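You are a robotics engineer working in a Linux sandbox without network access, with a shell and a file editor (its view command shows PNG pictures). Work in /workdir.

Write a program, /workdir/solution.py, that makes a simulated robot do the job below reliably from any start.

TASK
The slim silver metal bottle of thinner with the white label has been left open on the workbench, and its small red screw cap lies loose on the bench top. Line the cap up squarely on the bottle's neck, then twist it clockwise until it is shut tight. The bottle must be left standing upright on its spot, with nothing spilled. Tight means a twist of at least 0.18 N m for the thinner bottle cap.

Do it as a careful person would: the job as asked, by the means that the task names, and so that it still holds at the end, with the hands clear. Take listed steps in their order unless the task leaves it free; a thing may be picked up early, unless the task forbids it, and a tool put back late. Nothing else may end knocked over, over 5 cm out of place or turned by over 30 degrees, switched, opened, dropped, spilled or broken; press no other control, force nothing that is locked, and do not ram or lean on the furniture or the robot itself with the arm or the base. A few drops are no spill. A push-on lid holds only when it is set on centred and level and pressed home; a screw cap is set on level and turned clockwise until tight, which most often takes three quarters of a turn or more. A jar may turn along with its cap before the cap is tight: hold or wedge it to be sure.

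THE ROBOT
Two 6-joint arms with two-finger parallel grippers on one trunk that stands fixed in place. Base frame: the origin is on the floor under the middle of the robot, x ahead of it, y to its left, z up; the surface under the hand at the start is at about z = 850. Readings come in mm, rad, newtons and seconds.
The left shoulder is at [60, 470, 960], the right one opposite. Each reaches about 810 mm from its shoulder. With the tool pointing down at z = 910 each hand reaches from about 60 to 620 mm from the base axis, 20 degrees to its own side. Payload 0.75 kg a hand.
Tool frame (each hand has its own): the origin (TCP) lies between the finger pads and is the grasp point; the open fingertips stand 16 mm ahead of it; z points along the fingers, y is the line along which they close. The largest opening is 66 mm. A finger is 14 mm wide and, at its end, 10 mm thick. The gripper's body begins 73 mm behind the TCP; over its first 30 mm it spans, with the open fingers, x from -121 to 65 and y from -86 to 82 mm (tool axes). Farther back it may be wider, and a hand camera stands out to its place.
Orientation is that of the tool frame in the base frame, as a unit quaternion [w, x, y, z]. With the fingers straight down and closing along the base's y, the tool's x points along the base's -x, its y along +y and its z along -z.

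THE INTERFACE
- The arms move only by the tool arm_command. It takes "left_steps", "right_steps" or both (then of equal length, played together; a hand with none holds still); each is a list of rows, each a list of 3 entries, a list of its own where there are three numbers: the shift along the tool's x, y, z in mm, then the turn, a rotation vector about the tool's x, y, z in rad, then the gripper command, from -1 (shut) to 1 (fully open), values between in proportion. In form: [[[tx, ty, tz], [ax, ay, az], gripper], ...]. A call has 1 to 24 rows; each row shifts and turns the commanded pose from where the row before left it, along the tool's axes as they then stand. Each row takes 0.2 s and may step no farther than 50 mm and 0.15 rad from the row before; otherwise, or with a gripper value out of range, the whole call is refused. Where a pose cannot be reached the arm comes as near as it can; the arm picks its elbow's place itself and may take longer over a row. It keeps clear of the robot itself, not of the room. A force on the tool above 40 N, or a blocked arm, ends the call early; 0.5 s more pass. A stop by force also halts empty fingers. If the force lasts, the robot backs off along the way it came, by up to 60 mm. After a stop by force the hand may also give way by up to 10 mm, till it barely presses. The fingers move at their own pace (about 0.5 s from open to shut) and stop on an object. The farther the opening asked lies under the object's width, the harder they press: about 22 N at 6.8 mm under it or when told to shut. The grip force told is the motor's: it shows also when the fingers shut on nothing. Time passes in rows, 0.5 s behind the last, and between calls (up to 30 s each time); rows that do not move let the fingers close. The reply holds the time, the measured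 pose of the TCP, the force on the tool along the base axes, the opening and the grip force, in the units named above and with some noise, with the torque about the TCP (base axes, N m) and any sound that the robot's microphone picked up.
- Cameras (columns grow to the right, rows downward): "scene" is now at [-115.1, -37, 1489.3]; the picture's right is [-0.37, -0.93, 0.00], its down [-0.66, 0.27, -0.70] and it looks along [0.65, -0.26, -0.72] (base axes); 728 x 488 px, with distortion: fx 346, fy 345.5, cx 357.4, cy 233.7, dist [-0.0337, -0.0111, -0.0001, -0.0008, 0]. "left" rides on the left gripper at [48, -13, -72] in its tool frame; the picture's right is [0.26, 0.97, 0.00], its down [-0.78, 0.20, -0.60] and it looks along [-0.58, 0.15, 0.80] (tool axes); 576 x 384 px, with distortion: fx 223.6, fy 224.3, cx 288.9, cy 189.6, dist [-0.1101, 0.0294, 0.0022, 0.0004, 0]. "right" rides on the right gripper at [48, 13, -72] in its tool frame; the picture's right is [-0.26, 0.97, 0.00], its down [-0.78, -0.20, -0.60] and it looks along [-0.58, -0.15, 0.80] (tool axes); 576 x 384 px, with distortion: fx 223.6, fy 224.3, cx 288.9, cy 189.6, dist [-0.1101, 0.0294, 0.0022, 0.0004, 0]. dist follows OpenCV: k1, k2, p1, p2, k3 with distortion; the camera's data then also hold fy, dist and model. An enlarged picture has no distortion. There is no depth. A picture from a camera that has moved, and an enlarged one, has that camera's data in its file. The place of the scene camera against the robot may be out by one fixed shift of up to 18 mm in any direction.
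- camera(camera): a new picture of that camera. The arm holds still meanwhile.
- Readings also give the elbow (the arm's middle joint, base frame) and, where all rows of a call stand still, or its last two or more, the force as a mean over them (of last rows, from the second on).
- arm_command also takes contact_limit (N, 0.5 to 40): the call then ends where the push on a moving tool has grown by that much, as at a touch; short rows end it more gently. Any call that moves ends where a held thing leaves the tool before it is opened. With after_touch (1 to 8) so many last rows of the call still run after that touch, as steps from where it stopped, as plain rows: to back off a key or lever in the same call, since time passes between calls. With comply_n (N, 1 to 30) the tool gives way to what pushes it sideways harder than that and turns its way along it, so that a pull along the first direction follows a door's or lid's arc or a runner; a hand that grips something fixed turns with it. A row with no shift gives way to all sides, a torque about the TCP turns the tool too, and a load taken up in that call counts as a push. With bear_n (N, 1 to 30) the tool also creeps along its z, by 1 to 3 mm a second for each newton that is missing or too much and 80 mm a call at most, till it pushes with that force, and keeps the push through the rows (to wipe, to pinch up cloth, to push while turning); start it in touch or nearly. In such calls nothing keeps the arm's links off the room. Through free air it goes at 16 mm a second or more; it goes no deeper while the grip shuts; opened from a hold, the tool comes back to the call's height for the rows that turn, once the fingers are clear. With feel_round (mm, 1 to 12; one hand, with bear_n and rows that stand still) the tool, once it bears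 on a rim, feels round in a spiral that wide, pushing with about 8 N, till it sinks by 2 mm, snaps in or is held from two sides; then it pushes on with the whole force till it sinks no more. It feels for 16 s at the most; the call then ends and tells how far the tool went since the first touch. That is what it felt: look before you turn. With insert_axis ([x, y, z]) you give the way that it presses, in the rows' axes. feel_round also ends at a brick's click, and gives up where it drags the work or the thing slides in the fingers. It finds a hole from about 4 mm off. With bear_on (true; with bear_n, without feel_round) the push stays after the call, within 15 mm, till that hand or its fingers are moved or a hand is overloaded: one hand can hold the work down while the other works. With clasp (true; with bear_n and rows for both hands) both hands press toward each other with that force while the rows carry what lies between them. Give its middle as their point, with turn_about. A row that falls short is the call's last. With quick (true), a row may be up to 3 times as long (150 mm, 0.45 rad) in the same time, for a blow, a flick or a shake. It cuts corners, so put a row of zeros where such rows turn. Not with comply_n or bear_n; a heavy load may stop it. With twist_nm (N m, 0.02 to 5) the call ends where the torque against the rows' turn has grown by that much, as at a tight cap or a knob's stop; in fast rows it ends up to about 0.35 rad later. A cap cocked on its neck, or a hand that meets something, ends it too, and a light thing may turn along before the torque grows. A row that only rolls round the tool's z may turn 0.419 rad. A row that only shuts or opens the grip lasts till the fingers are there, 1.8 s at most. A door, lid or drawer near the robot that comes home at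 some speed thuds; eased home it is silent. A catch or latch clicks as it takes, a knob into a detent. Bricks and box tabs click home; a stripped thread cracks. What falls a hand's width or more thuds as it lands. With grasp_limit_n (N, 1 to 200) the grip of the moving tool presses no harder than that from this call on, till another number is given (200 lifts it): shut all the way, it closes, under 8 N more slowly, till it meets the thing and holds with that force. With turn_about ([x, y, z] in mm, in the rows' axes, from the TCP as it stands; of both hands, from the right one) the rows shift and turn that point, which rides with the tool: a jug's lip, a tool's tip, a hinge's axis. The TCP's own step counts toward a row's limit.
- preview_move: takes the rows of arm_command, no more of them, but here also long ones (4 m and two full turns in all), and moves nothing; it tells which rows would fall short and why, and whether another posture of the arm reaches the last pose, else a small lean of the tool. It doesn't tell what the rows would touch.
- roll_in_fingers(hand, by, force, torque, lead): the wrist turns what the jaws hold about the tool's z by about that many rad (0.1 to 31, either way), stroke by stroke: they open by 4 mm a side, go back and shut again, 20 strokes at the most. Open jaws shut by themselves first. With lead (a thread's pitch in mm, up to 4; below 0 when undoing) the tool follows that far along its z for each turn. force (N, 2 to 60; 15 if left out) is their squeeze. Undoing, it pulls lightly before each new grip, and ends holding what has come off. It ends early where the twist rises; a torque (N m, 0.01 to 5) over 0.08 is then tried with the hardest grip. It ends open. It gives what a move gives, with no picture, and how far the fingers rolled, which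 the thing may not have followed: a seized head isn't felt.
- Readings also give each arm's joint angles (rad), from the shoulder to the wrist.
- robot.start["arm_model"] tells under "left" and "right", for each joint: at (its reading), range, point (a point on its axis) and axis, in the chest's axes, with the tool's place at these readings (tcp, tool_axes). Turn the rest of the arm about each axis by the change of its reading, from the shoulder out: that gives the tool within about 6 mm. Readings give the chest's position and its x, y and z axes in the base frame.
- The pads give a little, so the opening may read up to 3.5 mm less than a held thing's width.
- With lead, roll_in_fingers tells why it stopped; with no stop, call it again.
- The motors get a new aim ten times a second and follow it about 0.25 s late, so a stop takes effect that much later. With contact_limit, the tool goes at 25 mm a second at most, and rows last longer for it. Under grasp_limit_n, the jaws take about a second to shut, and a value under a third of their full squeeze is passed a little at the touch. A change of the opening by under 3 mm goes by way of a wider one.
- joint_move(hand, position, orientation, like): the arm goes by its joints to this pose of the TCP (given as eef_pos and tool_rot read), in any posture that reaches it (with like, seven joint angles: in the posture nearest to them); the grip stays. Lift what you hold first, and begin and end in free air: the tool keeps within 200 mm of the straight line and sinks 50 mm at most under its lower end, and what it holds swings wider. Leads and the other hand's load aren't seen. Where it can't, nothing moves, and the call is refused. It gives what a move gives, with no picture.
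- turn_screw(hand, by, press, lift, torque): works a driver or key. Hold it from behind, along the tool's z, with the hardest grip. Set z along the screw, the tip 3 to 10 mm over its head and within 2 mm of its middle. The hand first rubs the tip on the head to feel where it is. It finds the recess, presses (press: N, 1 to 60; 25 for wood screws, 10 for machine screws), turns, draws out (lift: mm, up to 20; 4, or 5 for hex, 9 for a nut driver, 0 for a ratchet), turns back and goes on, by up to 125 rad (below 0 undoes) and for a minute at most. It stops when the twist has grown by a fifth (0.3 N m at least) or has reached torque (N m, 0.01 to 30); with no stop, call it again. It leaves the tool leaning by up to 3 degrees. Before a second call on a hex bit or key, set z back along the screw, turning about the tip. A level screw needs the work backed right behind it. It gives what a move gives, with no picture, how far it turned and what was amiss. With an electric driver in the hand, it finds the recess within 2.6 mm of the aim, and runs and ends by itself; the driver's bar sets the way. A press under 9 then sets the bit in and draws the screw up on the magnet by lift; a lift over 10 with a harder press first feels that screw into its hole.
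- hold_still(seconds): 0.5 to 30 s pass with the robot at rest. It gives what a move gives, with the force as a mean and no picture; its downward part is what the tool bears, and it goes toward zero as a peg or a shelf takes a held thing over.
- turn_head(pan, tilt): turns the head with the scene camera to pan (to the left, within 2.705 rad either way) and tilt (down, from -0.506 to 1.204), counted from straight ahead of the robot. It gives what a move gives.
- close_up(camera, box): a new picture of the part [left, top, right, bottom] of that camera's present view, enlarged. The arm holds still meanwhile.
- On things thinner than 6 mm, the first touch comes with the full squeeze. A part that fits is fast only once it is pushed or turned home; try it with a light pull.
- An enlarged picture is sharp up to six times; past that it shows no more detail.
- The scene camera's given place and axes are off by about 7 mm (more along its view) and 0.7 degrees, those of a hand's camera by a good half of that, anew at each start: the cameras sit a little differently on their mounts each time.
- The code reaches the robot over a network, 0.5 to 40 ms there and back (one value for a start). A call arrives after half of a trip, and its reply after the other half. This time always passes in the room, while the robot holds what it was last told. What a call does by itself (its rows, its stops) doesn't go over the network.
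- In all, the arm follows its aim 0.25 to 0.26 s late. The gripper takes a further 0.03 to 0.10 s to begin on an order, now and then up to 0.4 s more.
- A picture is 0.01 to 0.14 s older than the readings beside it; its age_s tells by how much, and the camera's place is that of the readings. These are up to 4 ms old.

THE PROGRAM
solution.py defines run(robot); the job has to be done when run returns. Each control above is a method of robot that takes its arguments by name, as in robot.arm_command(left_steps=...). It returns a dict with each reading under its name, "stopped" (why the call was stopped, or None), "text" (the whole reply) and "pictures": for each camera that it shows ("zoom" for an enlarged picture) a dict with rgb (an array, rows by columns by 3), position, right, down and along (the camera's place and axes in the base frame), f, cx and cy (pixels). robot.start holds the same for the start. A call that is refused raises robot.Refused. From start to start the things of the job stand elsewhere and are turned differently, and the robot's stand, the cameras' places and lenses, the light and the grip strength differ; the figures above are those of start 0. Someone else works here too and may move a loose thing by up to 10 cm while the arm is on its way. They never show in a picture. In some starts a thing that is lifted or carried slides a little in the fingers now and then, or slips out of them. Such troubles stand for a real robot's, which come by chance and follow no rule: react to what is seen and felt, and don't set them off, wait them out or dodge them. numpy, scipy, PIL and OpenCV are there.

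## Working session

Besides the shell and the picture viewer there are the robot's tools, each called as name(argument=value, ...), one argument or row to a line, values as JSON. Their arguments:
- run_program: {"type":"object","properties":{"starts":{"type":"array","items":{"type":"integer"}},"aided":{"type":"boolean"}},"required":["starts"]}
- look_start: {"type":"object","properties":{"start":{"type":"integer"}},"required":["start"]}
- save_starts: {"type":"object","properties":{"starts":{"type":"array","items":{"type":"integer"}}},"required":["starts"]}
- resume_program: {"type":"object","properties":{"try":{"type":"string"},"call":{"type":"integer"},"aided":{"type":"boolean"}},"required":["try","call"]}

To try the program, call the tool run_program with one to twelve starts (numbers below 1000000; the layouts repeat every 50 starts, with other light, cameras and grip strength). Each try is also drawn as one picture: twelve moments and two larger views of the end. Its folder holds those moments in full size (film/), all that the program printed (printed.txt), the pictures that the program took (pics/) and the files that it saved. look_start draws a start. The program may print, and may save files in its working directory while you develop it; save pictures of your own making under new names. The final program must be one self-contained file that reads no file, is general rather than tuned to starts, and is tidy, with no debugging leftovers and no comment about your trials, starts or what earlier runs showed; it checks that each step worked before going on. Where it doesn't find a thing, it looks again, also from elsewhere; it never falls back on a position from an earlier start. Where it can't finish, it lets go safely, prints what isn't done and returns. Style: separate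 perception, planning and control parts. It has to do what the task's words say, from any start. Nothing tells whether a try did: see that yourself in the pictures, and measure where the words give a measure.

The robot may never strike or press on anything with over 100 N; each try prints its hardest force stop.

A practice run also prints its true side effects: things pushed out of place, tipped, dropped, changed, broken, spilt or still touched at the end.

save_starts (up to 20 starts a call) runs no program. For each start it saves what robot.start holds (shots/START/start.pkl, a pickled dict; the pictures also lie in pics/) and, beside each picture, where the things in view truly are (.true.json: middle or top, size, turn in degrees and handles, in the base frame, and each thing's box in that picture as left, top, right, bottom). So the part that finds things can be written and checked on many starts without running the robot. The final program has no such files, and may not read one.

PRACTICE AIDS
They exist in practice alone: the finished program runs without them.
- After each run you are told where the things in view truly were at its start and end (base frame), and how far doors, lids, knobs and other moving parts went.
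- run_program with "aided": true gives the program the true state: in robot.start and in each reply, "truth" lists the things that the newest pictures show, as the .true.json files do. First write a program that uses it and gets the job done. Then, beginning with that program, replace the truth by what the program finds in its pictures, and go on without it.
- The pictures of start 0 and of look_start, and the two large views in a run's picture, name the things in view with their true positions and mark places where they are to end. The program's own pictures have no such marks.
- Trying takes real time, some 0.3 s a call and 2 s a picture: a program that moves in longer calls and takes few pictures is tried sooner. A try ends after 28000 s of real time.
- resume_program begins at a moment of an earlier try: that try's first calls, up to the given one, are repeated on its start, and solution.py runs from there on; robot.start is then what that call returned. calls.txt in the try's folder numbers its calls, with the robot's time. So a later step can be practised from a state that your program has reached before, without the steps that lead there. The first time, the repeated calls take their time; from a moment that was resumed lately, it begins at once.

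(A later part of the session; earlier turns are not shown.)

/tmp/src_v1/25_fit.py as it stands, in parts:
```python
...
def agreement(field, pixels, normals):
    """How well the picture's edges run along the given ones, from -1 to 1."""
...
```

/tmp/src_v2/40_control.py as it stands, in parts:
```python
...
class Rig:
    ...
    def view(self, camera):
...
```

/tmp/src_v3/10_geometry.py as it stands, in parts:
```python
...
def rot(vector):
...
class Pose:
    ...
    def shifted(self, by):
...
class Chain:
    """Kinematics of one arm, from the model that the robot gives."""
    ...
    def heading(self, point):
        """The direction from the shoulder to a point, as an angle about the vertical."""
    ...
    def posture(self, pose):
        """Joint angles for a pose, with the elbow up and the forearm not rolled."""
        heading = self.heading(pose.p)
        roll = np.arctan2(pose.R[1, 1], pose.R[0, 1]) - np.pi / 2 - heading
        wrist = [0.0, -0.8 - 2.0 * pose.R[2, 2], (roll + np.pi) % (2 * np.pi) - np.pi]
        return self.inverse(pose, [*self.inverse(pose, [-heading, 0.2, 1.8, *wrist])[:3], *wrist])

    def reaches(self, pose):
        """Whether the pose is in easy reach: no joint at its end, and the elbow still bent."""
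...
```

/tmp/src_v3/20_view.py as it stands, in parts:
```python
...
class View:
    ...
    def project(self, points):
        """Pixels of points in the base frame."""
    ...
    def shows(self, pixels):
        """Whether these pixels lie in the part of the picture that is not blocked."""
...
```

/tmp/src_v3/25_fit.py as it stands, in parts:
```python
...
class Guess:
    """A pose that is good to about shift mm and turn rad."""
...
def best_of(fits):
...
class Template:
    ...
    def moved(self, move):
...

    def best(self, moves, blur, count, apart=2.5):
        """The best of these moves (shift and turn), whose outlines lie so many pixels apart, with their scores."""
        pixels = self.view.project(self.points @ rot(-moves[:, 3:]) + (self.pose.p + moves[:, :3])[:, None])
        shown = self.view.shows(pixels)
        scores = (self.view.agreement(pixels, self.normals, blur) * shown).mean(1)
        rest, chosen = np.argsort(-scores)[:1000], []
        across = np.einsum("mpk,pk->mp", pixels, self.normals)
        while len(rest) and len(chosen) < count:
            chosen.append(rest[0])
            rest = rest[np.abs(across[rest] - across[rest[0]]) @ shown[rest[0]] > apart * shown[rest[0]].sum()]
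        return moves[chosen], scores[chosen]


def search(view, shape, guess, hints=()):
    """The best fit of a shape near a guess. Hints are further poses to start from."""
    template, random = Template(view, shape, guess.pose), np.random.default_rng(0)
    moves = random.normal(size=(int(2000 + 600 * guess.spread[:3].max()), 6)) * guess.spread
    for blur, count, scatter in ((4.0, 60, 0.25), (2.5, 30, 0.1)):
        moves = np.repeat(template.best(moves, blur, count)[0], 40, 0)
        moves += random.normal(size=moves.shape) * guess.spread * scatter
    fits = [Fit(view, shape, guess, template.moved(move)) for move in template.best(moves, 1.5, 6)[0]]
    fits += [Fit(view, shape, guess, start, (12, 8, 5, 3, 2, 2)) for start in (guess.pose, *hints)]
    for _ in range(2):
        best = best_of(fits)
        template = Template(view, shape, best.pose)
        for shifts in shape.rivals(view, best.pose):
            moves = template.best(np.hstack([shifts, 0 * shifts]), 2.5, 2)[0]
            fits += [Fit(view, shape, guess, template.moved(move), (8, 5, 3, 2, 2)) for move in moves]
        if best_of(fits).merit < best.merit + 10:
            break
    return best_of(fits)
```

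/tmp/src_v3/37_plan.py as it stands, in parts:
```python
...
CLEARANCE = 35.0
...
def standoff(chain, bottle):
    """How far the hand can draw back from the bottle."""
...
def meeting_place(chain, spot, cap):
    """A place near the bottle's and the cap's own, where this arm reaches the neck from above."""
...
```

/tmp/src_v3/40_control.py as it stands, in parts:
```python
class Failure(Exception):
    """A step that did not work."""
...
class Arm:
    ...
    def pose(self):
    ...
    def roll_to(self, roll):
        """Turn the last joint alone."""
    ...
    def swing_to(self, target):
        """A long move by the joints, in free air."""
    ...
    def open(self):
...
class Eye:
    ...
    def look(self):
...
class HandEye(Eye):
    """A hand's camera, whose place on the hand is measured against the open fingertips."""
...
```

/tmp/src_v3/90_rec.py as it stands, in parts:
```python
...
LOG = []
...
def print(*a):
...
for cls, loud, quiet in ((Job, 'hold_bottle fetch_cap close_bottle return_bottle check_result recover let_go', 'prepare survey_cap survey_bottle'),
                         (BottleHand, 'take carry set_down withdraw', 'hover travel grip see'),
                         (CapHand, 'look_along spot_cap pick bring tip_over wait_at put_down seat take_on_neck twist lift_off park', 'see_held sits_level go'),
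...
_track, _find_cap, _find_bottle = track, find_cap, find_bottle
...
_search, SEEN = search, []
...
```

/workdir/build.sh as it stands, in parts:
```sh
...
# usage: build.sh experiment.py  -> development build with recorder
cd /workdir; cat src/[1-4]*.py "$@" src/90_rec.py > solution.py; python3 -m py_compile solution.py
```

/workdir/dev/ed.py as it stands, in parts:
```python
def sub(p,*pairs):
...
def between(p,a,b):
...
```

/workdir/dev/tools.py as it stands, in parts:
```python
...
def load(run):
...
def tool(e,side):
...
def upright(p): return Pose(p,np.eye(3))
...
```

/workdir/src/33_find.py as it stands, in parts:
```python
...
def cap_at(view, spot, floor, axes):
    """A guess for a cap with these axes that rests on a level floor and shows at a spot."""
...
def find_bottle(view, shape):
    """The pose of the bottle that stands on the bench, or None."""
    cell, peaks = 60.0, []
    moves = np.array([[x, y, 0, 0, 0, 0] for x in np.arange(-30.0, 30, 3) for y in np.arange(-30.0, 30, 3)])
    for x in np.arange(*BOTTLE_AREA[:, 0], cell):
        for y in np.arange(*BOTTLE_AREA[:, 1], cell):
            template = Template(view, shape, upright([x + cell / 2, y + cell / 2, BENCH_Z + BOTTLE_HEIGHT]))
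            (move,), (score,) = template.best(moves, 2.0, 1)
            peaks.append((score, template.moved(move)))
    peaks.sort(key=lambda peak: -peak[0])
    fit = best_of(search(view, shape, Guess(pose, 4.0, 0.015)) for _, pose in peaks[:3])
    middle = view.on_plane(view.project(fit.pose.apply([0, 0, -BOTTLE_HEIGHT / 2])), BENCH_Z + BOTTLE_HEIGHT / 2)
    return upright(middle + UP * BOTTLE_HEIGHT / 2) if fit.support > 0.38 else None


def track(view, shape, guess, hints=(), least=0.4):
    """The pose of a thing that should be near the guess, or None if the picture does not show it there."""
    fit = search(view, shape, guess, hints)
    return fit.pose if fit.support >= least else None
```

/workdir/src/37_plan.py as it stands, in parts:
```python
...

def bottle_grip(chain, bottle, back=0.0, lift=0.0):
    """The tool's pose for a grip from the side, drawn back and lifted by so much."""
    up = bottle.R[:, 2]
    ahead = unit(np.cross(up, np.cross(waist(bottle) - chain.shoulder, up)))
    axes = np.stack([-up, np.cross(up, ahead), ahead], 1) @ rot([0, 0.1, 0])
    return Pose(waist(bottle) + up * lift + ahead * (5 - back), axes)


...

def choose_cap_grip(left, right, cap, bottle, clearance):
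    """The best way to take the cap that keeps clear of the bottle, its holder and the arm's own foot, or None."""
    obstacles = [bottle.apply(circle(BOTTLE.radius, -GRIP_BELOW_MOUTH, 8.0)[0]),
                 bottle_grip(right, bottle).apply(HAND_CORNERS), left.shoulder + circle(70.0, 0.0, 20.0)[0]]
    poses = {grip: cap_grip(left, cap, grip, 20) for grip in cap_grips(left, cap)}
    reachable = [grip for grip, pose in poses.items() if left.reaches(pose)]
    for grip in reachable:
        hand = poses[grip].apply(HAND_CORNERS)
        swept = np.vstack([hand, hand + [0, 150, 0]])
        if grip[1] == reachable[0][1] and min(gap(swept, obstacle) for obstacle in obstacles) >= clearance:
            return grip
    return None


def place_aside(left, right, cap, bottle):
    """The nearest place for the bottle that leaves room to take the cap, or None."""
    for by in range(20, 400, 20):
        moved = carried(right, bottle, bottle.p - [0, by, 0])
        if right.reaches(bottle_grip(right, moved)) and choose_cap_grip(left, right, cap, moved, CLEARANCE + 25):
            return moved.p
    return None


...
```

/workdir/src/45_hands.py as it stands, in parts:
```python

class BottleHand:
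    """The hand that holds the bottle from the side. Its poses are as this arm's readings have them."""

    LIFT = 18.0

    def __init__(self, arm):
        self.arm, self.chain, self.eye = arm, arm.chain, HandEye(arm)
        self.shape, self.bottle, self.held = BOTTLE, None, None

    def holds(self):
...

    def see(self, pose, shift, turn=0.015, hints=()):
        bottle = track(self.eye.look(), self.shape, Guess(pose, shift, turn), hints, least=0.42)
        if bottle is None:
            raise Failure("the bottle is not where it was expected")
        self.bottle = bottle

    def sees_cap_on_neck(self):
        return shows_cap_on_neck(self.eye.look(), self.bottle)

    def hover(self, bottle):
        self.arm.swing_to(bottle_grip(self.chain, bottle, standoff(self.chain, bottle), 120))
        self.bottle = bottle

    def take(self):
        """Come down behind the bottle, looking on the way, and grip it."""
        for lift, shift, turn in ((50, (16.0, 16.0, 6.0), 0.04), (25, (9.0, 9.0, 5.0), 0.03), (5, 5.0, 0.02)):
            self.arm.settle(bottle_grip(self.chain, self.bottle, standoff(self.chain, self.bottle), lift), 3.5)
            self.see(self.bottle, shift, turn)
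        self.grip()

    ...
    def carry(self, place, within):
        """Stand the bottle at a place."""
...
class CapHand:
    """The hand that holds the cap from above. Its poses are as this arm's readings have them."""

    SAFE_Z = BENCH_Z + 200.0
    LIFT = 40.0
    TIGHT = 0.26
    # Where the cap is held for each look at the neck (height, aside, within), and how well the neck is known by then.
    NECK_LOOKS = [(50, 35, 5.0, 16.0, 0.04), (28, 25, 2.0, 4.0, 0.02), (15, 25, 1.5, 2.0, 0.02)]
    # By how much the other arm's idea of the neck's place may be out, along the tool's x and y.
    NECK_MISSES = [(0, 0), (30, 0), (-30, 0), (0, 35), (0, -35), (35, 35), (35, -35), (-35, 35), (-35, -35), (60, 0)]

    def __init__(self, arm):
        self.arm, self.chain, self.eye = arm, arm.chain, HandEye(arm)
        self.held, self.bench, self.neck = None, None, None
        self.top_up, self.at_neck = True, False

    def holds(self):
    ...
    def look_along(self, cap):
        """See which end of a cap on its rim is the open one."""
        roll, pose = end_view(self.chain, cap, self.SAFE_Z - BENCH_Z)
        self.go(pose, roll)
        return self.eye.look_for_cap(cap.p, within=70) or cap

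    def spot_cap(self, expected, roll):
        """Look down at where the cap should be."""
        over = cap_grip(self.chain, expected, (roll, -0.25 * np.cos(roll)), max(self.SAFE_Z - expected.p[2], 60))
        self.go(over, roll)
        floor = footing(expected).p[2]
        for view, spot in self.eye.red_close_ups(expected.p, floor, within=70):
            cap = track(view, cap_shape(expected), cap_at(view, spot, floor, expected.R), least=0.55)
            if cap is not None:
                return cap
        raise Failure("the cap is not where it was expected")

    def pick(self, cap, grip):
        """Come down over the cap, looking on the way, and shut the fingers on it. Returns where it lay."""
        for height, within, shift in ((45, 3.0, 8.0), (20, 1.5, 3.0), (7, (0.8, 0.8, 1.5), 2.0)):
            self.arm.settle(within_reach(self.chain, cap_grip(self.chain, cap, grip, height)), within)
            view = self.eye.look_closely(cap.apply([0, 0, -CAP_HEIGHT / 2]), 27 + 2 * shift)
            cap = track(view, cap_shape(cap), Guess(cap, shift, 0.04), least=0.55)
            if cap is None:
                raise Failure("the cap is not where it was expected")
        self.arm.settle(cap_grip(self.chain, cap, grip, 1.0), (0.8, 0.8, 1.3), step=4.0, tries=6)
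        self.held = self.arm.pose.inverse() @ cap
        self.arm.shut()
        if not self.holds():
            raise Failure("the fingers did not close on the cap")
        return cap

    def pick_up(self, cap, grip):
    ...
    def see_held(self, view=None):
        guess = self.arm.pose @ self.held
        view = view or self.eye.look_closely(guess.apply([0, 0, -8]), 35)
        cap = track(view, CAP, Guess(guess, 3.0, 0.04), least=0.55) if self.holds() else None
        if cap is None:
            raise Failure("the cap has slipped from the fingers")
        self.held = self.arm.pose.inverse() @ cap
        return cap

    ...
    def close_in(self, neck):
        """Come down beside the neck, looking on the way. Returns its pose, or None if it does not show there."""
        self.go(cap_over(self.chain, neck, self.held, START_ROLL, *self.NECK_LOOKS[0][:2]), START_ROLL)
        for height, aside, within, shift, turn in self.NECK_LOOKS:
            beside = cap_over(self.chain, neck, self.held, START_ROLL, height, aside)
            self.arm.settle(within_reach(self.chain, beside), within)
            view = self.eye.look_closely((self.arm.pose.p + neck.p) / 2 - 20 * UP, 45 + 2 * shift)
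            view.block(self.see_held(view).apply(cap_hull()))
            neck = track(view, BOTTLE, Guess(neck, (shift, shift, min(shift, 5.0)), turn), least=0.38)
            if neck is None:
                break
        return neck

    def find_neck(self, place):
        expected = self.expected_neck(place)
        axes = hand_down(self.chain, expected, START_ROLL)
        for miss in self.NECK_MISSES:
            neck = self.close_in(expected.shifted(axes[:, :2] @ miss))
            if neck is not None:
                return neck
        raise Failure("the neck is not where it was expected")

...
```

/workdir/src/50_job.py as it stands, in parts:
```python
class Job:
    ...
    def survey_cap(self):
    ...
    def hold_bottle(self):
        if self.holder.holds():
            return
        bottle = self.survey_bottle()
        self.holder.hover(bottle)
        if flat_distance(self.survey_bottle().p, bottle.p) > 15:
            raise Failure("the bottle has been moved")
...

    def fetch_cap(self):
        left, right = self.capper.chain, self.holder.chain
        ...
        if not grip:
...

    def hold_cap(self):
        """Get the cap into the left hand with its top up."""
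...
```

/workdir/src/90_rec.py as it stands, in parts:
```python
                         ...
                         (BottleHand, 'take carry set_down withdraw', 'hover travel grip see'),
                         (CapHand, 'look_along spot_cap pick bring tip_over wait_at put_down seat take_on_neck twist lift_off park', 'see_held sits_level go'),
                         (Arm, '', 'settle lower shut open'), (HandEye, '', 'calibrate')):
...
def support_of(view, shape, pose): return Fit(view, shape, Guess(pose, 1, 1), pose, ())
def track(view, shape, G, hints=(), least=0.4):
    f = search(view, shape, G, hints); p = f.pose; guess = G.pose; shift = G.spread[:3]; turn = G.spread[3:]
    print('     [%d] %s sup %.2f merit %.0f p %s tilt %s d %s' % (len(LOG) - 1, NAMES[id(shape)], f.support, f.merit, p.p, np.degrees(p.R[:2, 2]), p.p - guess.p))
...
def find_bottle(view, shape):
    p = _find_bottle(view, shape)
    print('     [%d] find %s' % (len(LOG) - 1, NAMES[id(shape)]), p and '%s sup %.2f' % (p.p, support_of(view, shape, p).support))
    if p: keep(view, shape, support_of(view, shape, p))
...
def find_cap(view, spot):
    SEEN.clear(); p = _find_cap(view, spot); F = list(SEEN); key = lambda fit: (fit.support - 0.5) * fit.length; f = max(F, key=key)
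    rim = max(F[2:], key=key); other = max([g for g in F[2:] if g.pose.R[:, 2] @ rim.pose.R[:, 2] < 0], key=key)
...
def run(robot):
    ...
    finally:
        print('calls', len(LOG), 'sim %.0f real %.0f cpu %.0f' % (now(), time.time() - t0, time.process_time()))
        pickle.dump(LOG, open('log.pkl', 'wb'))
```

```bash
cd /workdir && cat > /tmp/e2.py <<'E'
exec(open('/workdir/dev/ed.py').read())
p='src/25_fit.py'
sub(p,(between(p,'    def best(self, moves','def search('),
'''    def pixels(self, moves):
        return self.view.project(self.points @ rot(-moves[:, 3:]) + (self.pose.p + moves[:, :3])[:, None])

    def scores(self, moves, blur):
        pixels = self.pixels(moves)
        return (self.view.agreement(pixels, self.normals, blur) * self.view.shows(pixels)).mean(1)

    def best(self, moves, blur, count, apart=2.5):
        """The best of these moves (shift and turn), whose outlines lie so many pixels apart."""
        scores = np.concatenate([self.scores(part, blur) for part in np.array_split(moves, len(moves) // 400 + 1)])
        moves = moves[np.argsort(-scores)[:1000]]
        pixels = self.pixels(moves)
        across, shown = np.einsum("mpk,pk->mp", pixels, self.normals), self.view.shows(pixels)
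        rest, chosen = np.arange(len(moves)), []
        while len(rest) and len(chosen) < count:
            chosen.append(rest[0])
            rest = rest[np.abs(across[rest] - across[rest[0]]) @ shown[rest[0]] > apart * shown[rest[0]].sum()]
        return moves[chosen]


'''),
("template.best(moves, blur, count)[0]","template.best(moves, blur, count)"),
("template.best(moves, 1.5, 6)[0]","template.best(moves, 1.5, 6)"),
("2.5, 2)[0]","2.5, 2)"))
p='src/33_find.py'
sub(p,('''            (move,), (score,) = template.best(moves, 2.0, 1)
            peaks.append((score, template.moved(move)))
''','''            scores = template.scores(moves, 2.0)
            peaks.append((scores.max(), template.moved(moves[scores.argmax()])))
'''),
(between(p,'def track(',None),
'''def track(view, shape, guesses, least, hints=()):
    """The pose of a thing that should be near one of the guesses, or None if the picture does not show it there."""
    fit = best_of(search(view, shape, guess, hints) for guess in guesses)
    return fit.pose if fit.support >= least else None
'''))
p='src/37_plan.py'
sub(p,('''def bottle_grip(chain, bottle, back=0.0, lift=0.0):
    """The tool's pose for a grip from the side, drawn back and lifted by so much."""''',
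'''def bottle_grip(chain, bottle, back=0.0, lift=0.0, pitch=0.1):
    """The tool's pose for a grip from the side, drawn back, lifted and pitched down by so much."""'''),
("@ rot([0, 0.1, 0])","@ rot([0, pitch, 0])"),
('''def choose_cap_grip(left, right, cap, bottle, clearance):
    """The best way to take the cap that keeps clear of the bottle, its holder and the arm's own foot, or None."""
''','''def choose_cap_grip(left, right, cap, doubt, bottle, clearance):
    """The best way to take the cap that keeps clear of the bottle, its holder and the arm's own foot, or None.

    Against the bottle, the cap may be out of place by the shift doubt.
    """
'''),
("np.vstack([hand, hand + [0, 150, 0]])","np.vstack([hand, hand + doubt, hand + [0, 150, 0]])"),
("def place_aside(left, right, cap, bottle):","def place_aside(left, right, cap, doubt, bottle):"),
('''        if right.reaches(bottle_grip(right, moved)) and choose_cap_grip(left, right, cap, moved, CLEARANCE + 25):
''','''        if right.reaches(bottle_grip(right, moved)) and choose_cap_grip(left, right, cap, doubt, moved, CLEARANCE + 25):
'''))
p='src/45_hands.py'
sub(p,(between(p,'    def see(self, pose','    def sees_cap_on_neck'),
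'''    def see(self, pose, shift, turn=0.015, hints=(), misses=((0, 0),)):
        guesses = [Guess(pose.shifted([x, y, 0]), shift, turn) for x, y in misses]
        bottle = track(self.eye.look(), self.shape, guesses, 0.42, hints)
        if bottle is None:
            raise Failure("the bottle is not where it was expected")
        self.bottle = bottle

'''),
('''standoff(self.chain, bottle), 120))
''','''standoff(self.chain, bottle), 120, pitch=0.65))
'''),
('''        for lift, shift, turn in ((50, (16.0, 16.0, 6.0), 0.04), (25, (9.0, 9.0, 5.0), 0.03), (5, 5.0, 0.02)):
''','''        self.see(self.bottle, (15.0, 15.0, 8.0), 0.045, misses=MISSES)
        for lift, shift, turn in ((50, (12.0, 12.0, 6.0), 0.04), (25, (8.0, 8.0, 5.0), 0.03), (5, 5.0, 0.02)):
'''),
('''class BottleHand:''','''# By how much one camera's idea of a place may be out for another, in two level directions.
MISSES = [(0, 0), (35, 0), (-35, 0), (0, 35), (0, -35), (35, 35), (35, -35), (-35, 35), (-35, -35)]


class BottleHand:'''),
(between(p,"    # By how much the other arm's","\n    def __init__(self, arm):\n        self.arm, self.chain, self.eye = arm, arm.chain, HandEye(arm)\n        self.held"),''),
("self.NECK_MISSES","MISSES"),
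("within=70) or cap","within=150) or cap"),
("floor, within=70)","floor, within=150)"),
("cap_at(view, spot, floor, expected.R), least=0.55)","[cap_at(view, spot, floor, expected.R)], 0.55)"),
("Guess(cap, shift, 0.04), least=0.55)","[Guess(cap, shift, 0.04)], 0.55)"),
("Guess(guess, 3.0, 0.04), least=0.55)","[Guess(guess, 3.0, 0.04)], 0.55)"),
("Guess(neck, (shift, shift, min(shift, 5.0)), turn), least=0.38)","[Guess(neck, (shift, shift, min(shift, 5.0)), turn)], 0.38)"))
p='src/50_job.py'
sub(p,(between(p,'    def fetch_cap','    def hold_cap'),
'''    def make_room(self, cap, doubt, clearance):
        """The grip with which to take the cap. If the bottle is in the way, it is stood aside first."""
        scene = self.capper.chain, self.holder.chain, cap, doubt
        if not choose_cap_grip(*scene, self.holder.bottle, clearance):
            aside = place_aside(*scene, self.holder.bottle)
            if aside is None:
                raise Failure("the cap is out of reach")
            self.holder.carry(aside, 15.0)
            self.holder.grip()
        grip = choose_cap_grip(*scene, self.holder.bottle, clearance)
        if not grip:
            raise Failure("there is no room to take the cap")
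        return grip

    def fetch_cap(self):
        surveyed = self.survey_cap()
        if self.meeting is None:
            self.meeting = meeting_place(self.capper.chain, self.spot, surveyed.p)
            self.waiting = self.meeting + [0, 190, 0]
        roll, _ = self.make_room(surveyed, np.zeros(3), CLEARANCE)
        cap = self.capper.spot_cap(surveyed, roll)
        grip = self.make_room(cap, surveyed.p - cap.p, CLEARANCE - 25)
        self.capper.arm.roll_to(grip[0])
        self.capper.pick_up(cap, grip)

'''))
p='src/90_rec.py'
sub(p,('''def track(view, shape, G, hints=(), least=0.4):
    f = search(view, shape, G, hints); p''','''def track(view, shape, GS, least, hints=()):
    G = GS[0]; f = best_of(_search(view, shape, g, hints) for g in GS); p'''),
("    p = _find_bottle(view, shape)\n","    p = _find_bottle(view, shape); SEEN.clear()\n"),
("F = list(SEEN);","F = list(SEEN); SEEN.clear();"),
("print('calls', len(LOG),","print('calls', len(LOG), 'MB', __import__('resource').getrusage(0).ru_maxrss >> 10,"),
("put_down seat take_on_neck","put_down seat close_in take_on_neck"))
E
python3 /tmp/e2.py && ./build.sh src/50_job.py && python3 /tmp/m.py && cat > /tmp/r.py <<'E'
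exec(open('/workdir/dev/tools.py').read())
L=load('026_start34'); ch=Chain(L[0]['reply'],'right')
for x in (230,290,400,526,570):
  print([(x,y,standoff(ch,b),ch.reaches(P),ch.posture(P).round(1)[[2,4]].tolist()) for y in (-200,-100,0,90) for b in [upright([x,y,990])] for P in [bottle_grip(ch,b,standoff(ch,b),120,0.65)]])
E
python3 /tmp/r.py
```

```text
imports 92
log 113
search 149 24 1.328959668
find 180 53 4.555616927
[(230, -200, 55, True, [2.5, 0.5]), (230, -100, 55, True, [2.4, 0.4]), (230, 0, 55, False, [2.1, 2.2]), (230, 90, 55, False, [1.8, 1.9])]
[(290, -200, 60, True, [2.5, 0.5]), (290, -100, 110, True, [2.4, 0.4]), (290, 0, 110, True, [2.2, 0.3]), (290, 90, 110, True, [1.9, 0.3])]
[(400, -200, 110, True, [2.4, 0.4]), (400, -100, 110, True, [2.2, 0.3]), (400, 0, 110, True, [2.0, 0.3]), (400, 90, 110, True, [1.7, 0.4])]
[(526, -200, 110, True, [2.1, 0.3]), (526, -100, 110, True, [1.9, 0.3]), (526, 0, 110, True, [1.7, 0.4]), (526, 90, 110, True, [1.3, 0.5])]
[(570, -200, 110, True, [2.0, 0.3]), (570, -100, 110, True, [1.8, 0.4]), (570, 0, 110, True, [1.5, 0.4]), (570, 90, 110, True, [1.2, 0.6])]
```

```bash
cd /workdir && cat > /tmp/r.py <<'E'
exec(open('/workdir/dev/tools.py').read())
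L=load('026_start34'); ch=Chain(L[0]['reply'],'right')
print(ch.limits)
for lift,pitch in ((120,0.75),(120,0.1),(50,0.1)):
 print(lift,pitch)
 for x in (230,260,290,400,526,570):
  print([(x,y,standoff(ch,b),ch.reaches(P),ch.posture(P).round(1)[[3,4,5]].tolist()) for y in (-200,-100,0,90) for b in [upright([x,y,990])] for P in [bottle_grip(ch,b,standoff(ch,b),lift,pitch)]])
E
python3 /tmp/r.py
```

```text
[[-3.05  3.05]
 [-1.82  1.22]
 [ 0.03  3.11]
 [-3.05  3.05]
 [-1.83  2.2 ]
 [-3.05  3.05]]
120 0.75
[(230, -200, 55, True, [-0.0, 0.7, -0.0]), (230, -100, 55, True, [-0.0, 0.5, -0.0]), (230, 0, 55, True, [-0.0, 0.5, -0.0]), (230, 90, 55, False, [3.1, 2.0, -0.0])]
[(260, -200, 55, True, [-0.0, 0.6, -0.0]), (260, -100, 110, True, [-0.0, 0.6, -0.0]), (260, 0, 60, True, [-0.0, 0.5, -0.0]), (260, 90, 55, True, [-0.0, 0.5, -0.0])]
[(290, -200, 60, True, [-0.0, 0.6, -0.0]), (290, -100, 110, True, [-0.0, 0.5, -0.0]), (290, 0, 110, True, [-0.0, 0.5, -0.0]), (290, 90, 110, True, [-0.0, 0.5, -0.0])]
[(400, -200, 110, True, [-0.0, 0.5, -0.0]), (400, -100, 110, True, [-0.0, 0.5, -0.0]), (400, 0, 110, True, [-0.0, 0.5, -0.0]), (400, 90, 110, True, [-0.0, 0.5, -0.0])]
[(526, -200, 110, True, [-0.0, 0.5, -0.0]), (526, -100, 110, True, [-0.0, 0.5, -0.0]), (526, 0, 110, True, [-0.0, 0.5, -0.0]), (526, 90, 110, True, [-0.0, 0.7, -0.0])]
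[(570, -200, 110, True, [-0.0, 0.5, -0.0]), (570, -100, 110, True, [-0.0, 0.5, -0.0]), (570, 0, 110, True, [-0.0, 0.6, -0.0]), (570, 90, 110, True, [-0.0, 0.7, -0.0])]
120 0.1
[(230, -200, 55, True, [0.0, -0.3, -0.0]), (230, -100, 55, False, [-0.0, -2.0, 3.1]), (230, 0, 55, False, [-0.0, -1.6, 3.1]), (230, 90, 55, False, [-0.0, -1.4, 3.1])]
[(260, -200, 55, True, [0.0, -0.4, -0.0]), (260, -100, 110, True, [0.0, -0.5, -0.0]), (260, 0, 60, False, [-0.0, -1.6, 3.1]), (260, 90, 55, False, [-0.0, -1.3, 3.1])]
[(290, -200, 60, True, [0.0, -0.5, -0.0]), (290, -100, 110, True, [0.0, -0.5, -0.0]), (290, 0, 110, True, [0.0, -0.6, -0.0]), (290, 90, 110, False, [-0.0, -1.5, 3.1])]
[(400, -200, 110, True, [0.0, -0.5, -0.0]), (400, -100, 110, True, [0.0, -0.6, -0.0]), (400, 0, 110, True, [0.0, -0.6, -0.0]), (400, 90, 110, True, [-0.0, -0.5, -0.0])]
[(526, -200, 110, True, [0.0, -0.6, -0.0]), (526, -100, 110, True, [0.0, -0.6, -0.0]), (526, 0, 110, True, [-0.0, -0.5, -0.0]), (526, 90, 110, True, [-0.0, -0.4, -0.0])]
[(570, -200, 110, True, [0.0, -0.6, -0.0]), (570, -100, 110, True, [-0.0, -0.6, -0.0]), (570, 0, 110, True, [-0.0, -0.5, -0.0]), (570, 90, 110, True, [0.0, -0.4, -0.0])]
50 0.1
[(230, -200, 55, False, [0.0, -0.9, -0.0]), (230, -100, 55, False, [-0.0, -1.7, 3.1]), (230, 0, 55, False, [-0.0, -1.4, 3.1]), (230, 90, 55, False, [-0.0, -0.8, -0.0])]
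[(260, -200, 55, False, [0.0, -1.0, -0.0]), (260, -100, 110, True, [0.0, -1.0, -0.0]), (260, 0, 60, True, [-0.0, -0.9, -0.0]), (260, 90, 55, False, [-0.0, -1.2, 3.1])]
[(290, -200, 60, True, [0.0, -1.0, -0.0]), (290, -100, 110, True, [0.0, -1.0, -0.0]), (290, 0, 110, True, [-0.0, -1.0, -0.0]), (290, 90, 110, True, [-0.0, -0.8, -0.0])]
[(400, -200, 110, True, [0.0, -1.0, -0.0]), (400, -100, 110, True, [0.0, -1.0, -0.0]), (400, 0, 110, True, [-0.0, -0.9, -0.0]), (400, 90, 110, True, [-0.0, -0.8, -0.0])]
[(526, -200, 110, True, [-0.0, -0.9, -0.0]), (526, -100, 110, True, [-0.0, -0.9, -0.0]), (526, 0, 110, True, [-0.0, -0.7, -0.0]), (526, 90, 110, True, [-0.0, -0.6, -0.0])]
[(570, -200, 110, True, [-0.0, -0.9, -0.0]), (570, -100, 110, True, [-0.0, -0.8, -0.0]), (570, 0, 110, True, [-0.0, -0.7, -0.0]), (570, 90, 110, True, [-0.0, -0.5, -0.0])]
```

```bash
cd /workdir && cat > /tmp/r.py <<'E'
exec(open('/workdir/dev/tools.py').read())
L=load('026_start34')
for s in ('left','right'):
  ch=Chain(L[0]['reply'],s); print(ch.at,'\n',ch.points,'\n',ch.axes,'\n',ch.tool.p)
b=upright([260,0,990]); P=bottle_grip(ch,b,110,20); print(P.p, ch.heading(P.p), ch.posture(P))
E
python3 /tmp/r.py
```

```text
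[ 1.05  0.27  1.08 -0.    1.8   1.05] 
 [[  60.   470.1  911.9]
 [  60.   470.1  960. ]
 [ 128.9  349.7 1232.6]
 [ 226.   180.1 1274.9]
 [ 274.6   95.3 1296. ]
 [ 274.    96.3 1191.3]] 
 [[ 0.    0.   -1.  ]
 [ 0.87  0.5   0.  ]
 [ 0.87  0.5   0.  ]
 [-0.49  0.85 -0.21]
 [ 0.87  0.5   0.  ]
 [ 0.01 -0.01  1.  ]] 
 [ 273.5   97.3 1096.3]
[0.87 0.09 1.33 0.   1.73 0.87] 
 [[  60.  -469.9  912. ]
 [  60.  -469.9  960. ]
 [ 116.2 -403.3 1253.2]
 [ 243.8 -252.1 1282.3]
 [ 307.6 -176.5 1296.9]
 [ 306.8 -177.2 1192.1]] 
 [[ 0.    0.    1.  ]
 [-0.76  0.64  0.  ]
 [-0.76  0.64  0.  ]
 [ 0.64  0.76  0.15]
 [-0.76  0.64  0.  ]
 [-0.01 -0.01 -1.  ]] 
 [ 306.2 -177.9 1097.1]
[218.88 -96.61 946.  ] 1.168398557399297 [-1.97 -2.93  2.64 -0.   -1.38  3.14]
```

```bash
cd /workdir && cat > /tmp/e3.py <<'E'
exec(open('/workdir/dev/ed.py').read())
p='src/10_geometry.py'
sub(p,('''        heading = self.heading(pose.p)
        roll = np.arctan2(pose.R[1, 1], pose.R[0, 1]) - np.pi / 2 - heading
''','''        heading, sense = self.heading(pose.p), np.sign(self.axes[0, 2])
        roll = sense * (heading + np.pi / 2 - np.arctan2(pose.R[1, 1], pose.R[0, 1]))
'''),("[-heading, 0.2, 1.8, *wrist]","[sense * heading, 0.2, 1.8, *wrist]"))
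p='src/45_hands.py'
sub(p,(between(p,'    def hover(self','        for lift, shift, turn in ((50'),
'''    def hover(self, bottle, pitch):
        self.arm.swing_to(bottle_grip(self.chain, bottle, standoff(self.chain, bottle), 120, pitch))
        self.bottle = bottle

    def look_down_at(self, bottle):
        """Find the bottle from higher than its top."""
        self.hover(bottle, pitch=0.75)
        self.see(bottle, (15.0, 15.0, 8.0), 0.045, misses=MISSES)

    def take(self):
        """Come down behind the bottle, looking on the way, and grip it."""
        self.hover(self.bottle, pitch=0.1)
'''))
sub('src/50_job.py',("self.holder.hover(bottle)","self.holder.look_down_at(bottle)"))
sub('src/90_rec.py',("'take carry set_down withdraw'","'look_down_at take carry set_down withdraw'"))
E
python3 /tmp/e3.py && ./build.sh src/50_job.py && cat > /tmp/r.py <<'E'
exec(open('/workdir/dev/tools.py').read())
L=load('026_start34'); ch=Chain(L[0]['reply'],'right')
for lift,pitch in ((120,0.75),(120,0.1),(50,0.1)):
 print(lift,pitch)
 for x in (230,260,290,570):
  print([(x,y,standoff(ch,b),ch.reaches(P),ch.posture(P).round(1)[[3,4,5]].tolist()) for y in (-200,-100,0,90) for b in [upright([x,y,990])] for P in [bottle_grip(ch,b,standoff(ch,b),lift,pitch)]])
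for s in ('left','right'):
  ch=Chain(L[0]['reply'],s); print(ch.posture(tool(L[0],s)),L[0]['reply'][s+'_joint angles'])
E
python3 /tmp/r.py
```

```text
120 0.75
[(230, -200, 55, True, [-0.0, 0.7, -0.0]), (230, -100, 110, True, [-0.0, 0.6, -0.0]), (230, 0, 110, True, [-0.0, 0.5, -0.0]), (230, 90, 110, True, [-0.0, 0.5, -0.0])]
[(260, -200, 55, True, [-0.0, 0.6, -0.0]), (260, -100, 110, True, [-0.0, 0.6, -0.0]), (260, 0, 110, True, [-0.0, 0.5, -0.0]), (260, 90, 110, True, [-0.0, 0.5, -0.0])]
[(290, -200, 60, True, [-0.0, 0.6, -0.0]), (290, -100, 110, True, [-0.0, 0.5, -0.0]), (290, 0, 110, True, [-0.0, 0.5, -0.0]), (290, 90, 110, True, [-0.0, 0.5, -0.0])]
[(570, -200, 110, True, [-0.0, 0.5, -0.0]), (570, -100, 110, True, [-0.0, 0.5, -0.0]), (570, 0, 110, True, [-0.0, 0.6, -0.0]), (570, 90, 110, True, [-0.0, 0.7, -0.0])]
120 0.1
[(230, -200, 55, True, [0.0, -0.3, -0.0]), (230, -100, 110, True, [0.0, -0.5, -0.0]), (230, 0, 110, True, [0.0, -0.6, -0.0]), (230, 90, 110, True, [0.0, -0.6, -0.0])]
[(260, -200, 55, True, [0.0, -0.4, -0.0]), (260, -100, 110, True, [0.0, -0.5, -0.0]), (260, 0, 110, True, [0.0, -0.6, -0.0]), (260, 90, 110, True, [0.0, -0.6, -0.0])]
[(290, -200, 60, True, [0.0, -0.5, -0.0]), (290, -100, 110, True, [0.0, -0.5, -0.0]), (290, 0, 110, True, [0.0, -0.6, -0.0]), (290, 90, 110, True, [0.0, -0.6, -0.0])]
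[(570, -200, 110, True, [0.0, -0.6, -0.0]), (570, -100, 110, True, [-0.0, -0.6, -0.0]), (570, 0, 110, True, [-0.0, -0.5, -0.0]), (570, 90, 110, True, [0.0, -0.4, -0.0])]
50 0.1
[(230, -200, 55, False, [0.0, -0.9, -0.0]), (230, -100, 110, True, [0.0, -1.0, -0.0]), (230, 0, 110, True, [0.0, -1.0, -0.0]), (230, 90, 110, True, [-0.0, -0.9, -0.0])]
[(260, -200, 55, False, [0.0, -1.0, -0.0]), (260, -100, 110, True, [0.0, -1.0, -0.0]), (260, 0, 110, True, [0.0, -1.0, -0.0]), (260, 90, 110, True, [-0.0, -0.9, -0.0])]
[(290, -200, 60, True, [0.0, -1.0, -0.0]), (290, -100, 110, True, [0.0, -1.0, -0.0]), (290, 0, 110, True, [-0.0, -1.0, -0.0]), (290, 90, 110, True, [-0.0, -0.8, -0.0])]
[(570, -200, 110, True, [-0.0, -0.9, -0.0]), (570, -100, 110, True, [-0.0, -0.8, -0.0]), (570, 0, 110, True, [-0.0, -0.7, -0.0]), (570, 90, 110, True, [-0.0, -0.5, -0.0])]
[1.05 0.27 1.08 0.   1.8  1.05] [1.051, 0.274, 0.0, 1.082, 0.0, 1.796, 1.049]
[0.87 0.09 1.33 0.   1.73 0.87] [0.869, 0.093, 0.0, 1.332, 0.002, 1.728, 0.867]
```

run_program(
  starts=[31,35,39,40,43,46,48,49],
  aided=true,
)

```text
start 31: the program ran to its end; ended at 219 s after 189 calls; force stops 0; side effects: none; picture: runs/027_start31/film.png
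truly, at the start (base frame, mm): thinner bottle middle [407.0, -106.0, 920.0], turned -32.0 degrees; thinner bottle cap middle [350.0, 120.0, 856.0], turned -90.0 degrees; foam tailplane middle [587.0, -760.0, 854.0], turned -99.0 degrees; blue servo middle [575.0, 265.0, 863.0], turned -55.0 degrees
truly, at the end (base frame, mm): thinner bottle middle [410.0, -105.0, 920.0], turned -33.0 degrees; thinner bottle cap middle [410.0, -105.0, 996.0], turned -7.0 degrees; plywood wing rib middle [566.0, -299.0, 851.0], turned -82.0 degrees; bench scale tare button middle [648.0, -329.0, 869.0], slid to -0.0 (shut 0.0, open 2.0); blue servo's arm middle [581.0, 256.0, 878.0], turned to -0.0 degrees (shut -90.0, open 90.0); blue servo middle [575.0, 265.0, 863.0], turned -55.0 degrees; plywood wing rib middle [575.0, 438.0, 851.0], turned -102.0 degrees; spruce block middle [705.0, -70.0, 859.0], turned -90.0 degrees
truly, parts that move: blue servo's arm turns from -90 (shut) to 90 (open) degrees: -0 at the start, -0 to -0 on the way, -0 at the end; bench scale tare button slides from 0 (shut) to 2 (open) mm: -0 at the start, -0 to -0 on the way, -0 at the end; top drawer slides from 0 (shut) to 380 (open) mm: 0 at the start, 0 to 0 on the way, 0 at the end
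Setting the bottle down: it has slid in the fingers.
Done: the cap is tight and the bottle stands on its spot.
calls 190 MB 183 sim 219 real 607 cpu 71

start 35: the program ran to its end; ended at 235 s after 200 calls; force stops 0; side effects: none; picture: runs/027_start35/film.png
truly, at the start (base frame, mm): thinner bottle middle [456.0, -52.0, 920.0], turned -78.0 degrees; thinner bottle cap middle [400.0, 70.0, 856.0], turned -90.0 degrees; foam tailplane middle [637.0, -810.0, 854.0], turned -99.0 degrees; blue servo middle [625.0, 215.0, 863.0], turned -55.0 degrees
truly, at the end (base frame, mm): thinner bottle middle [459.0, -51.0, 920.0], turned -81.0 degrees; thinner bottle cap middle [459.0, -51.0, 996.0], turned -21.0 degrees; plywood wing rib middle [616.0, -349.0, 851.0], turned -82.0 degrees; spruce block middle [755.0, -120.0, 859.0], turned -90.0 degrees; bench scale tare button middle [698.0, -379.0, 869.0], slid to -0.0 (shut 0.0, open 2.0); blue servo's arm middle [631.0, 206.0, 878.0], turned to -0.0 degrees (shut -90.0, open 90.0)
truly, parts that move: bench scale tare button slides from 0 (shut) to 2 (open) mm: -0 at the start, -0 to -0 on the way, -0 at the end; blue servo's arm turns from -90 (shut) to 90 (open) degrees: -0 at the start, -0 to -0 on the way, -0 at the end; top drawer slides from 0 (shut) to 380 (open) mm: 0 at the start, 0 to 0 on the way, 0 at the end
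Setting the bottle down: it has slid in the fingers.
Done: the cap is tight and the bottle stands on its spot.
calls 201 MB 184 sim 235 real 652 cpu 81

start 39: the program ran to its end; ended at 200 s after 171 calls; force stops 0; side effects: none; picture: runs/027_start39/film.png
truly, at the start (base frame, mm): thinner bottle middle [357.0, -86.0, 920.0], turned -56.0 degrees; thinner bottle cap middle [350.0, 70.0, 856.0], turned -90.0 degrees; plywood wing rib middle [565.0, -349.0, 851.0], turned -82.0 degrees; blue servo middle [575.0, 215.0, 863.0], turned -55.0 degrees
truly, at the end (base frame, mm): thinner bottle middle [359.0, -84.0, 920.0], turned -54.0 degrees; thinner bottle cap middle [359.0, -84.0, 996.0], turned 5.0 degrees; plywood wing rib middle [565.0, -349.0, 851.0], turned -82.0 degrees; plywood wing rib middle [575.0, 388.0, 851.0], turned -102.0 degrees; blue servo's arm middle [581.0, 206.0, 878.0], turned to -0.0 degrees (shut -90.0, open 90.0); blue servo middle [575.0, 215.0, 863.0], turned -55.0 degrees
truly, parts that move: blue servo's arm turns from -90 (shut) to 90 (open) degrees: -0 at the start, -0 to -0 on the way, -0 at the end; bench scale tare button slides from 0 (shut) to 2 (open) mm: -0 at the start, -0 to -0 on the way, -0 at the end; top drawer slides from 0 (shut) to 380 (open) mm: 0 at the start, 0 to 0 on the way, 0 at the end
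Done: the cap is tight and the bottle stands on its spot.
calls 172 MB 183 sim 200 real 533 cpu 70

start 40: the program ran to its end; ended at 196 s after 168 calls; force stops 0; side effects: none; picture: runs/027_start40/film.png
truly, at the start (base frame, mm): thinner bottle middle [292.0, -92.0, 920.0], turned 146.0 degrees; thinner bottle cap middle [350.0, 70.0, 856.0], turned -90.0 degrees; plywood wing rib middle [565.0, -349.0, 851.0], turned -82.0 degrees; blue servo middle [575.0, 215.0, 863.0], turned -55.0 degrees
truly, at the end (base frame, mm): thinner bottle middle [293.0, -90.0, 920.0], turned 147.0 degrees; thinner bottle cap middle [293.0, -90.0, 996.0], turned -2.0 degrees; plywood wing rib middle [565.0, -349.0, 851.0], turned -82.0 degrees; plywood wing rib middle [575.0, 388.0, 851.0], turned -102.0 degrees; blue servo's arm middle [581.0, 206.0, 878.0], turned to -0.0 degrees (shut -90.0, open 90.0); blue servo middle [575.0, 215.0, 863.0], turned -55.0 degrees
truly, parts that move: blue servo's arm turns from -90 (shut) to 90 (open) degrees: -0 at the start, -0 to -0 on the way, -0 at the end; bench scale tare button slides from 0 (shut) to 2 (open) mm: -0 at the start, -0 to -0 on the way, -0 at the end
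Done: the cap is tight and the bottle stands on its spot.
calls 169 MB 183 sim 196 real 512 cpu 64

start 43: the program ran to its end; ended at 209 s after 188 calls; force stops 0; side effects: none; picture: runs/027_start43/film.png
truly, at the start (base frame, mm): thinner bottle middle [306.0, -54.0, 920.0], turned -141.0 degrees; thinner bottle cap middle [350.0, 70.0, 856.0], turned -90.0 degrees; plywood wing rib middle [566.0, -349.0, 851.0], turned -82.0 degrees; blue servo middle [575.0, 215.0, 863.0], turned -55.0 degrees
truly, at the end (base frame, mm): thinner bottle middle [307.0, -53.0, 920.0], turned -144.0 degrees; thinner bottle cap middle [307.0, -53.0, 996.0], turned 21.0 degrees; plywood wing rib middle [566.0, -349.0, 851.0], turned -82.0 degrees; plywood wing rib middle [575.0, 388.0, 851.0], turned -102.0 degrees; blue servo's arm middle [581.0, 206.0, 878.0], turned to -0.0 degrees (shut -90.0, open 90.0); blue servo middle [575.0, 215.0, 863.0], turned -55.0 degrees
truly, parts that move: blue servo's arm turns from -90 (shut) to 90 (open) degrees: -0 at the start, -0 to -0 on the way, -0 at the end; top drawer slides from 0 (shut) to 380 (open) mm: 0 at the start, 0 to 0 on the way, 0 at the end
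Setting the bottle down: it has slid in the fingers.
Done: the cap is tight and the bottle stands on its spot.
calls 189 MB 183 sim 209 real 530 cpu 67

start 46: the program ran to its end; ended at 220 s after 193 calls; force stops 0; side effects: none; picture: runs/027_start46/film.png
truly, at the start (base frame, mm): thinner bottle middle [475.0, 14.0, 920.0], turned 27.0 degrees; thinner bottle cap middle [350.0, 70.0, 856.0], turned -90.0 degrees; blue servo middle [575.0, 215.0, 863.0], turned -55.0 degrees; plywood wing rib middle [575.0, 388.0, 851.0], turned -102.0 degrees
truly, at the end (base frame, mm): thinner bottle middle [477.0, 19.0, 920.0], turned 22.0 degrees; thinner bottle cap middle [477.0, 19.0, 996.0], turned 0.0 degrees; spruce block middle [705.0, -120.0, 859.0], turned -90.0 degrees; blue servo's arm middle [581.0, 206.0, 878.0], turned to -0.0 degrees (shut -90.0, open 90.0); blue servo middle [575.0, 215.0, 863.0], turned -55.0 degrees; plywood wing rib middle [566.0, -349.0, 851.0], turned -82.0 degrees; plywood panel middle [705.0, 80.0, 856.0], turned -90.0 degrees; plywood wing rib middle [575.0, 388.0, 851.0], turned -102.0 degrees; bench scale tare button middle [648.0, -379.0, 869.0], slid to -0.0 (shut 0.0, open 2.0)
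truly, parts that move: blue servo's arm turns from -90 (shut) to 90 (open) degrees: -0 at the start, -0 to -0 on the way, -0 at the end; bench scale tare button slides from 0 (shut) to 2 (open) mm: -0 at the start, -0 to -0 on the way, -0 at the end; top drawer slides from 0 (shut) to 380 (open) mm: 0 at the start, 0 to 0 on the way, 0 at the end
Done: the cap is tight and the bottle stands on its spot.
calls 194 MB 183 sim 220 real 586 cpu 75

start 48: the program ran to its end; ended at 201 s after 173 calls; force stops 0; side effects: none; picture: runs/027_start48/film.png
truly, at the start (base frame, mm): thinner bottle middle [388.0, -66.0, 920.0], turned 151.0 degrees; thinner bottle cap middle [300.0, 70.0, 856.0], turned -90.0 degrees; blue servo middle [525.0, 215.0, 863.0], turned -55.0 degrees; plywood wing rib middle [515.0, -349.0, 851.0], turned -82.0 degrees; plywood panel middle [655.0, 80.0, 856.0], turned -90.0 degrees
truly, at the end (base frame, mm): thinner bottle middle [389.0, -65.0, 920.0], turned 153.0 degrees; thinner bottle cap middle [389.0, -65.0, 996.0], turned -2.0 degrees; plywood wing rib middle [515.0, -349.0, 851.0], turned -82.0 degrees; spruce block middle [655.0, -120.0, 859.0], turned -90.0 degrees; plywood wing rib middle [525.0, 388.0, 851.0], turned -102.0 degrees; blue servo's arm middle [531.0, 206.0, 878.0], turned to -0.0 degrees (shut -90.0, open 90.0); blue servo middle [525.0, 215.0, 863.0], turned -55.0 degrees; bench scale tare button middle [598.0, -379.0, 869.0], slid to -0.0 (shut 0.0, open 2.0); plywood panel middle [655.0, 80.0, 856.0], turned -90.0 degrees
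truly, parts that move: bench scale tare button slides from 0 (shut) to 2 (open) mm: -0 at the start, -0 to -0 on the way, -0 at the end; blue servo's arm turns from -90 (shut) to 90 (open) degrees: -0 at the start, -0 to -0 on the way, -0 at the end; top drawer slides from 0 (shut) to 380 (open) mm: 0 at the start, 0 to 0 on the way, 0 at the end
Done: the cap is tight and the bottle stands on its spot.
calls 174 MB 183 sim 200 real 545 cpu 71

start 49: the program ran to its end; ended at 212 s after 179 calls; force stops 0; side effects: none; picture: runs/027_start49/film.png
truly, at the start (base frame, mm): thinner bottle middle [526.0, 25.0, 920.0], turned -30.0 degrees; thinner bottle cap middle [400.0, 120.0, 856.0], turned -90.0 degrees; foam tailplane middle [637.0, -761.0, 854.0], turned -99.0 degrees; blue servo middle [625.0, 265.0, 863.0], turned -55.0 degrees
truly, at the end (base frame, mm): thinner bottle middle [529.0, 25.0, 920.0], turned -32.0 degrees; thinner bottle cap middle [529.0, 25.0, 996.0], turned -16.0 degrees; plywood wing rib middle [615.0, -299.0, 851.0], turned -82.0 degrees; spruce block middle [755.0, -70.0, 859.0], turned -90.0 degrees; blue servo's arm middle [631.0, 256.0, 878.0], turned to -0.0 degrees (shut -90.0, open 90.0); plywood panel middle [755.0, 130.0, 856.0], turned -90.0 degrees; blue servo middle [625.0, 265.0, 863.0], turned -55.0 degrees; bench scale tare button middle [698.0, -329.0, 869.0], slid to -0.0 (shut 0.0, open 2.0); bench scale middle [790.0, -285.0, 859.0], turned -97.0 degrees
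truly, parts that move: blue servo's arm turns from -90 (shut) to 90 (open) degrees: -0 at the start, -0 to -0 on the way, -0 at the end; bench scale tare button slides from 0 (shut) to 2 (open) mm: -0 at the start, -0 to -0 on the way, -0 at the end; top drawer slides from 0 (shut) to 380 (open) mm: 0 at the start, 0 to 0 on the way, 0 at the end
Done: the cap is tight and the bottle stands on its spot.
calls 180 MB 183 sim 212 real 579 cpu 73
```

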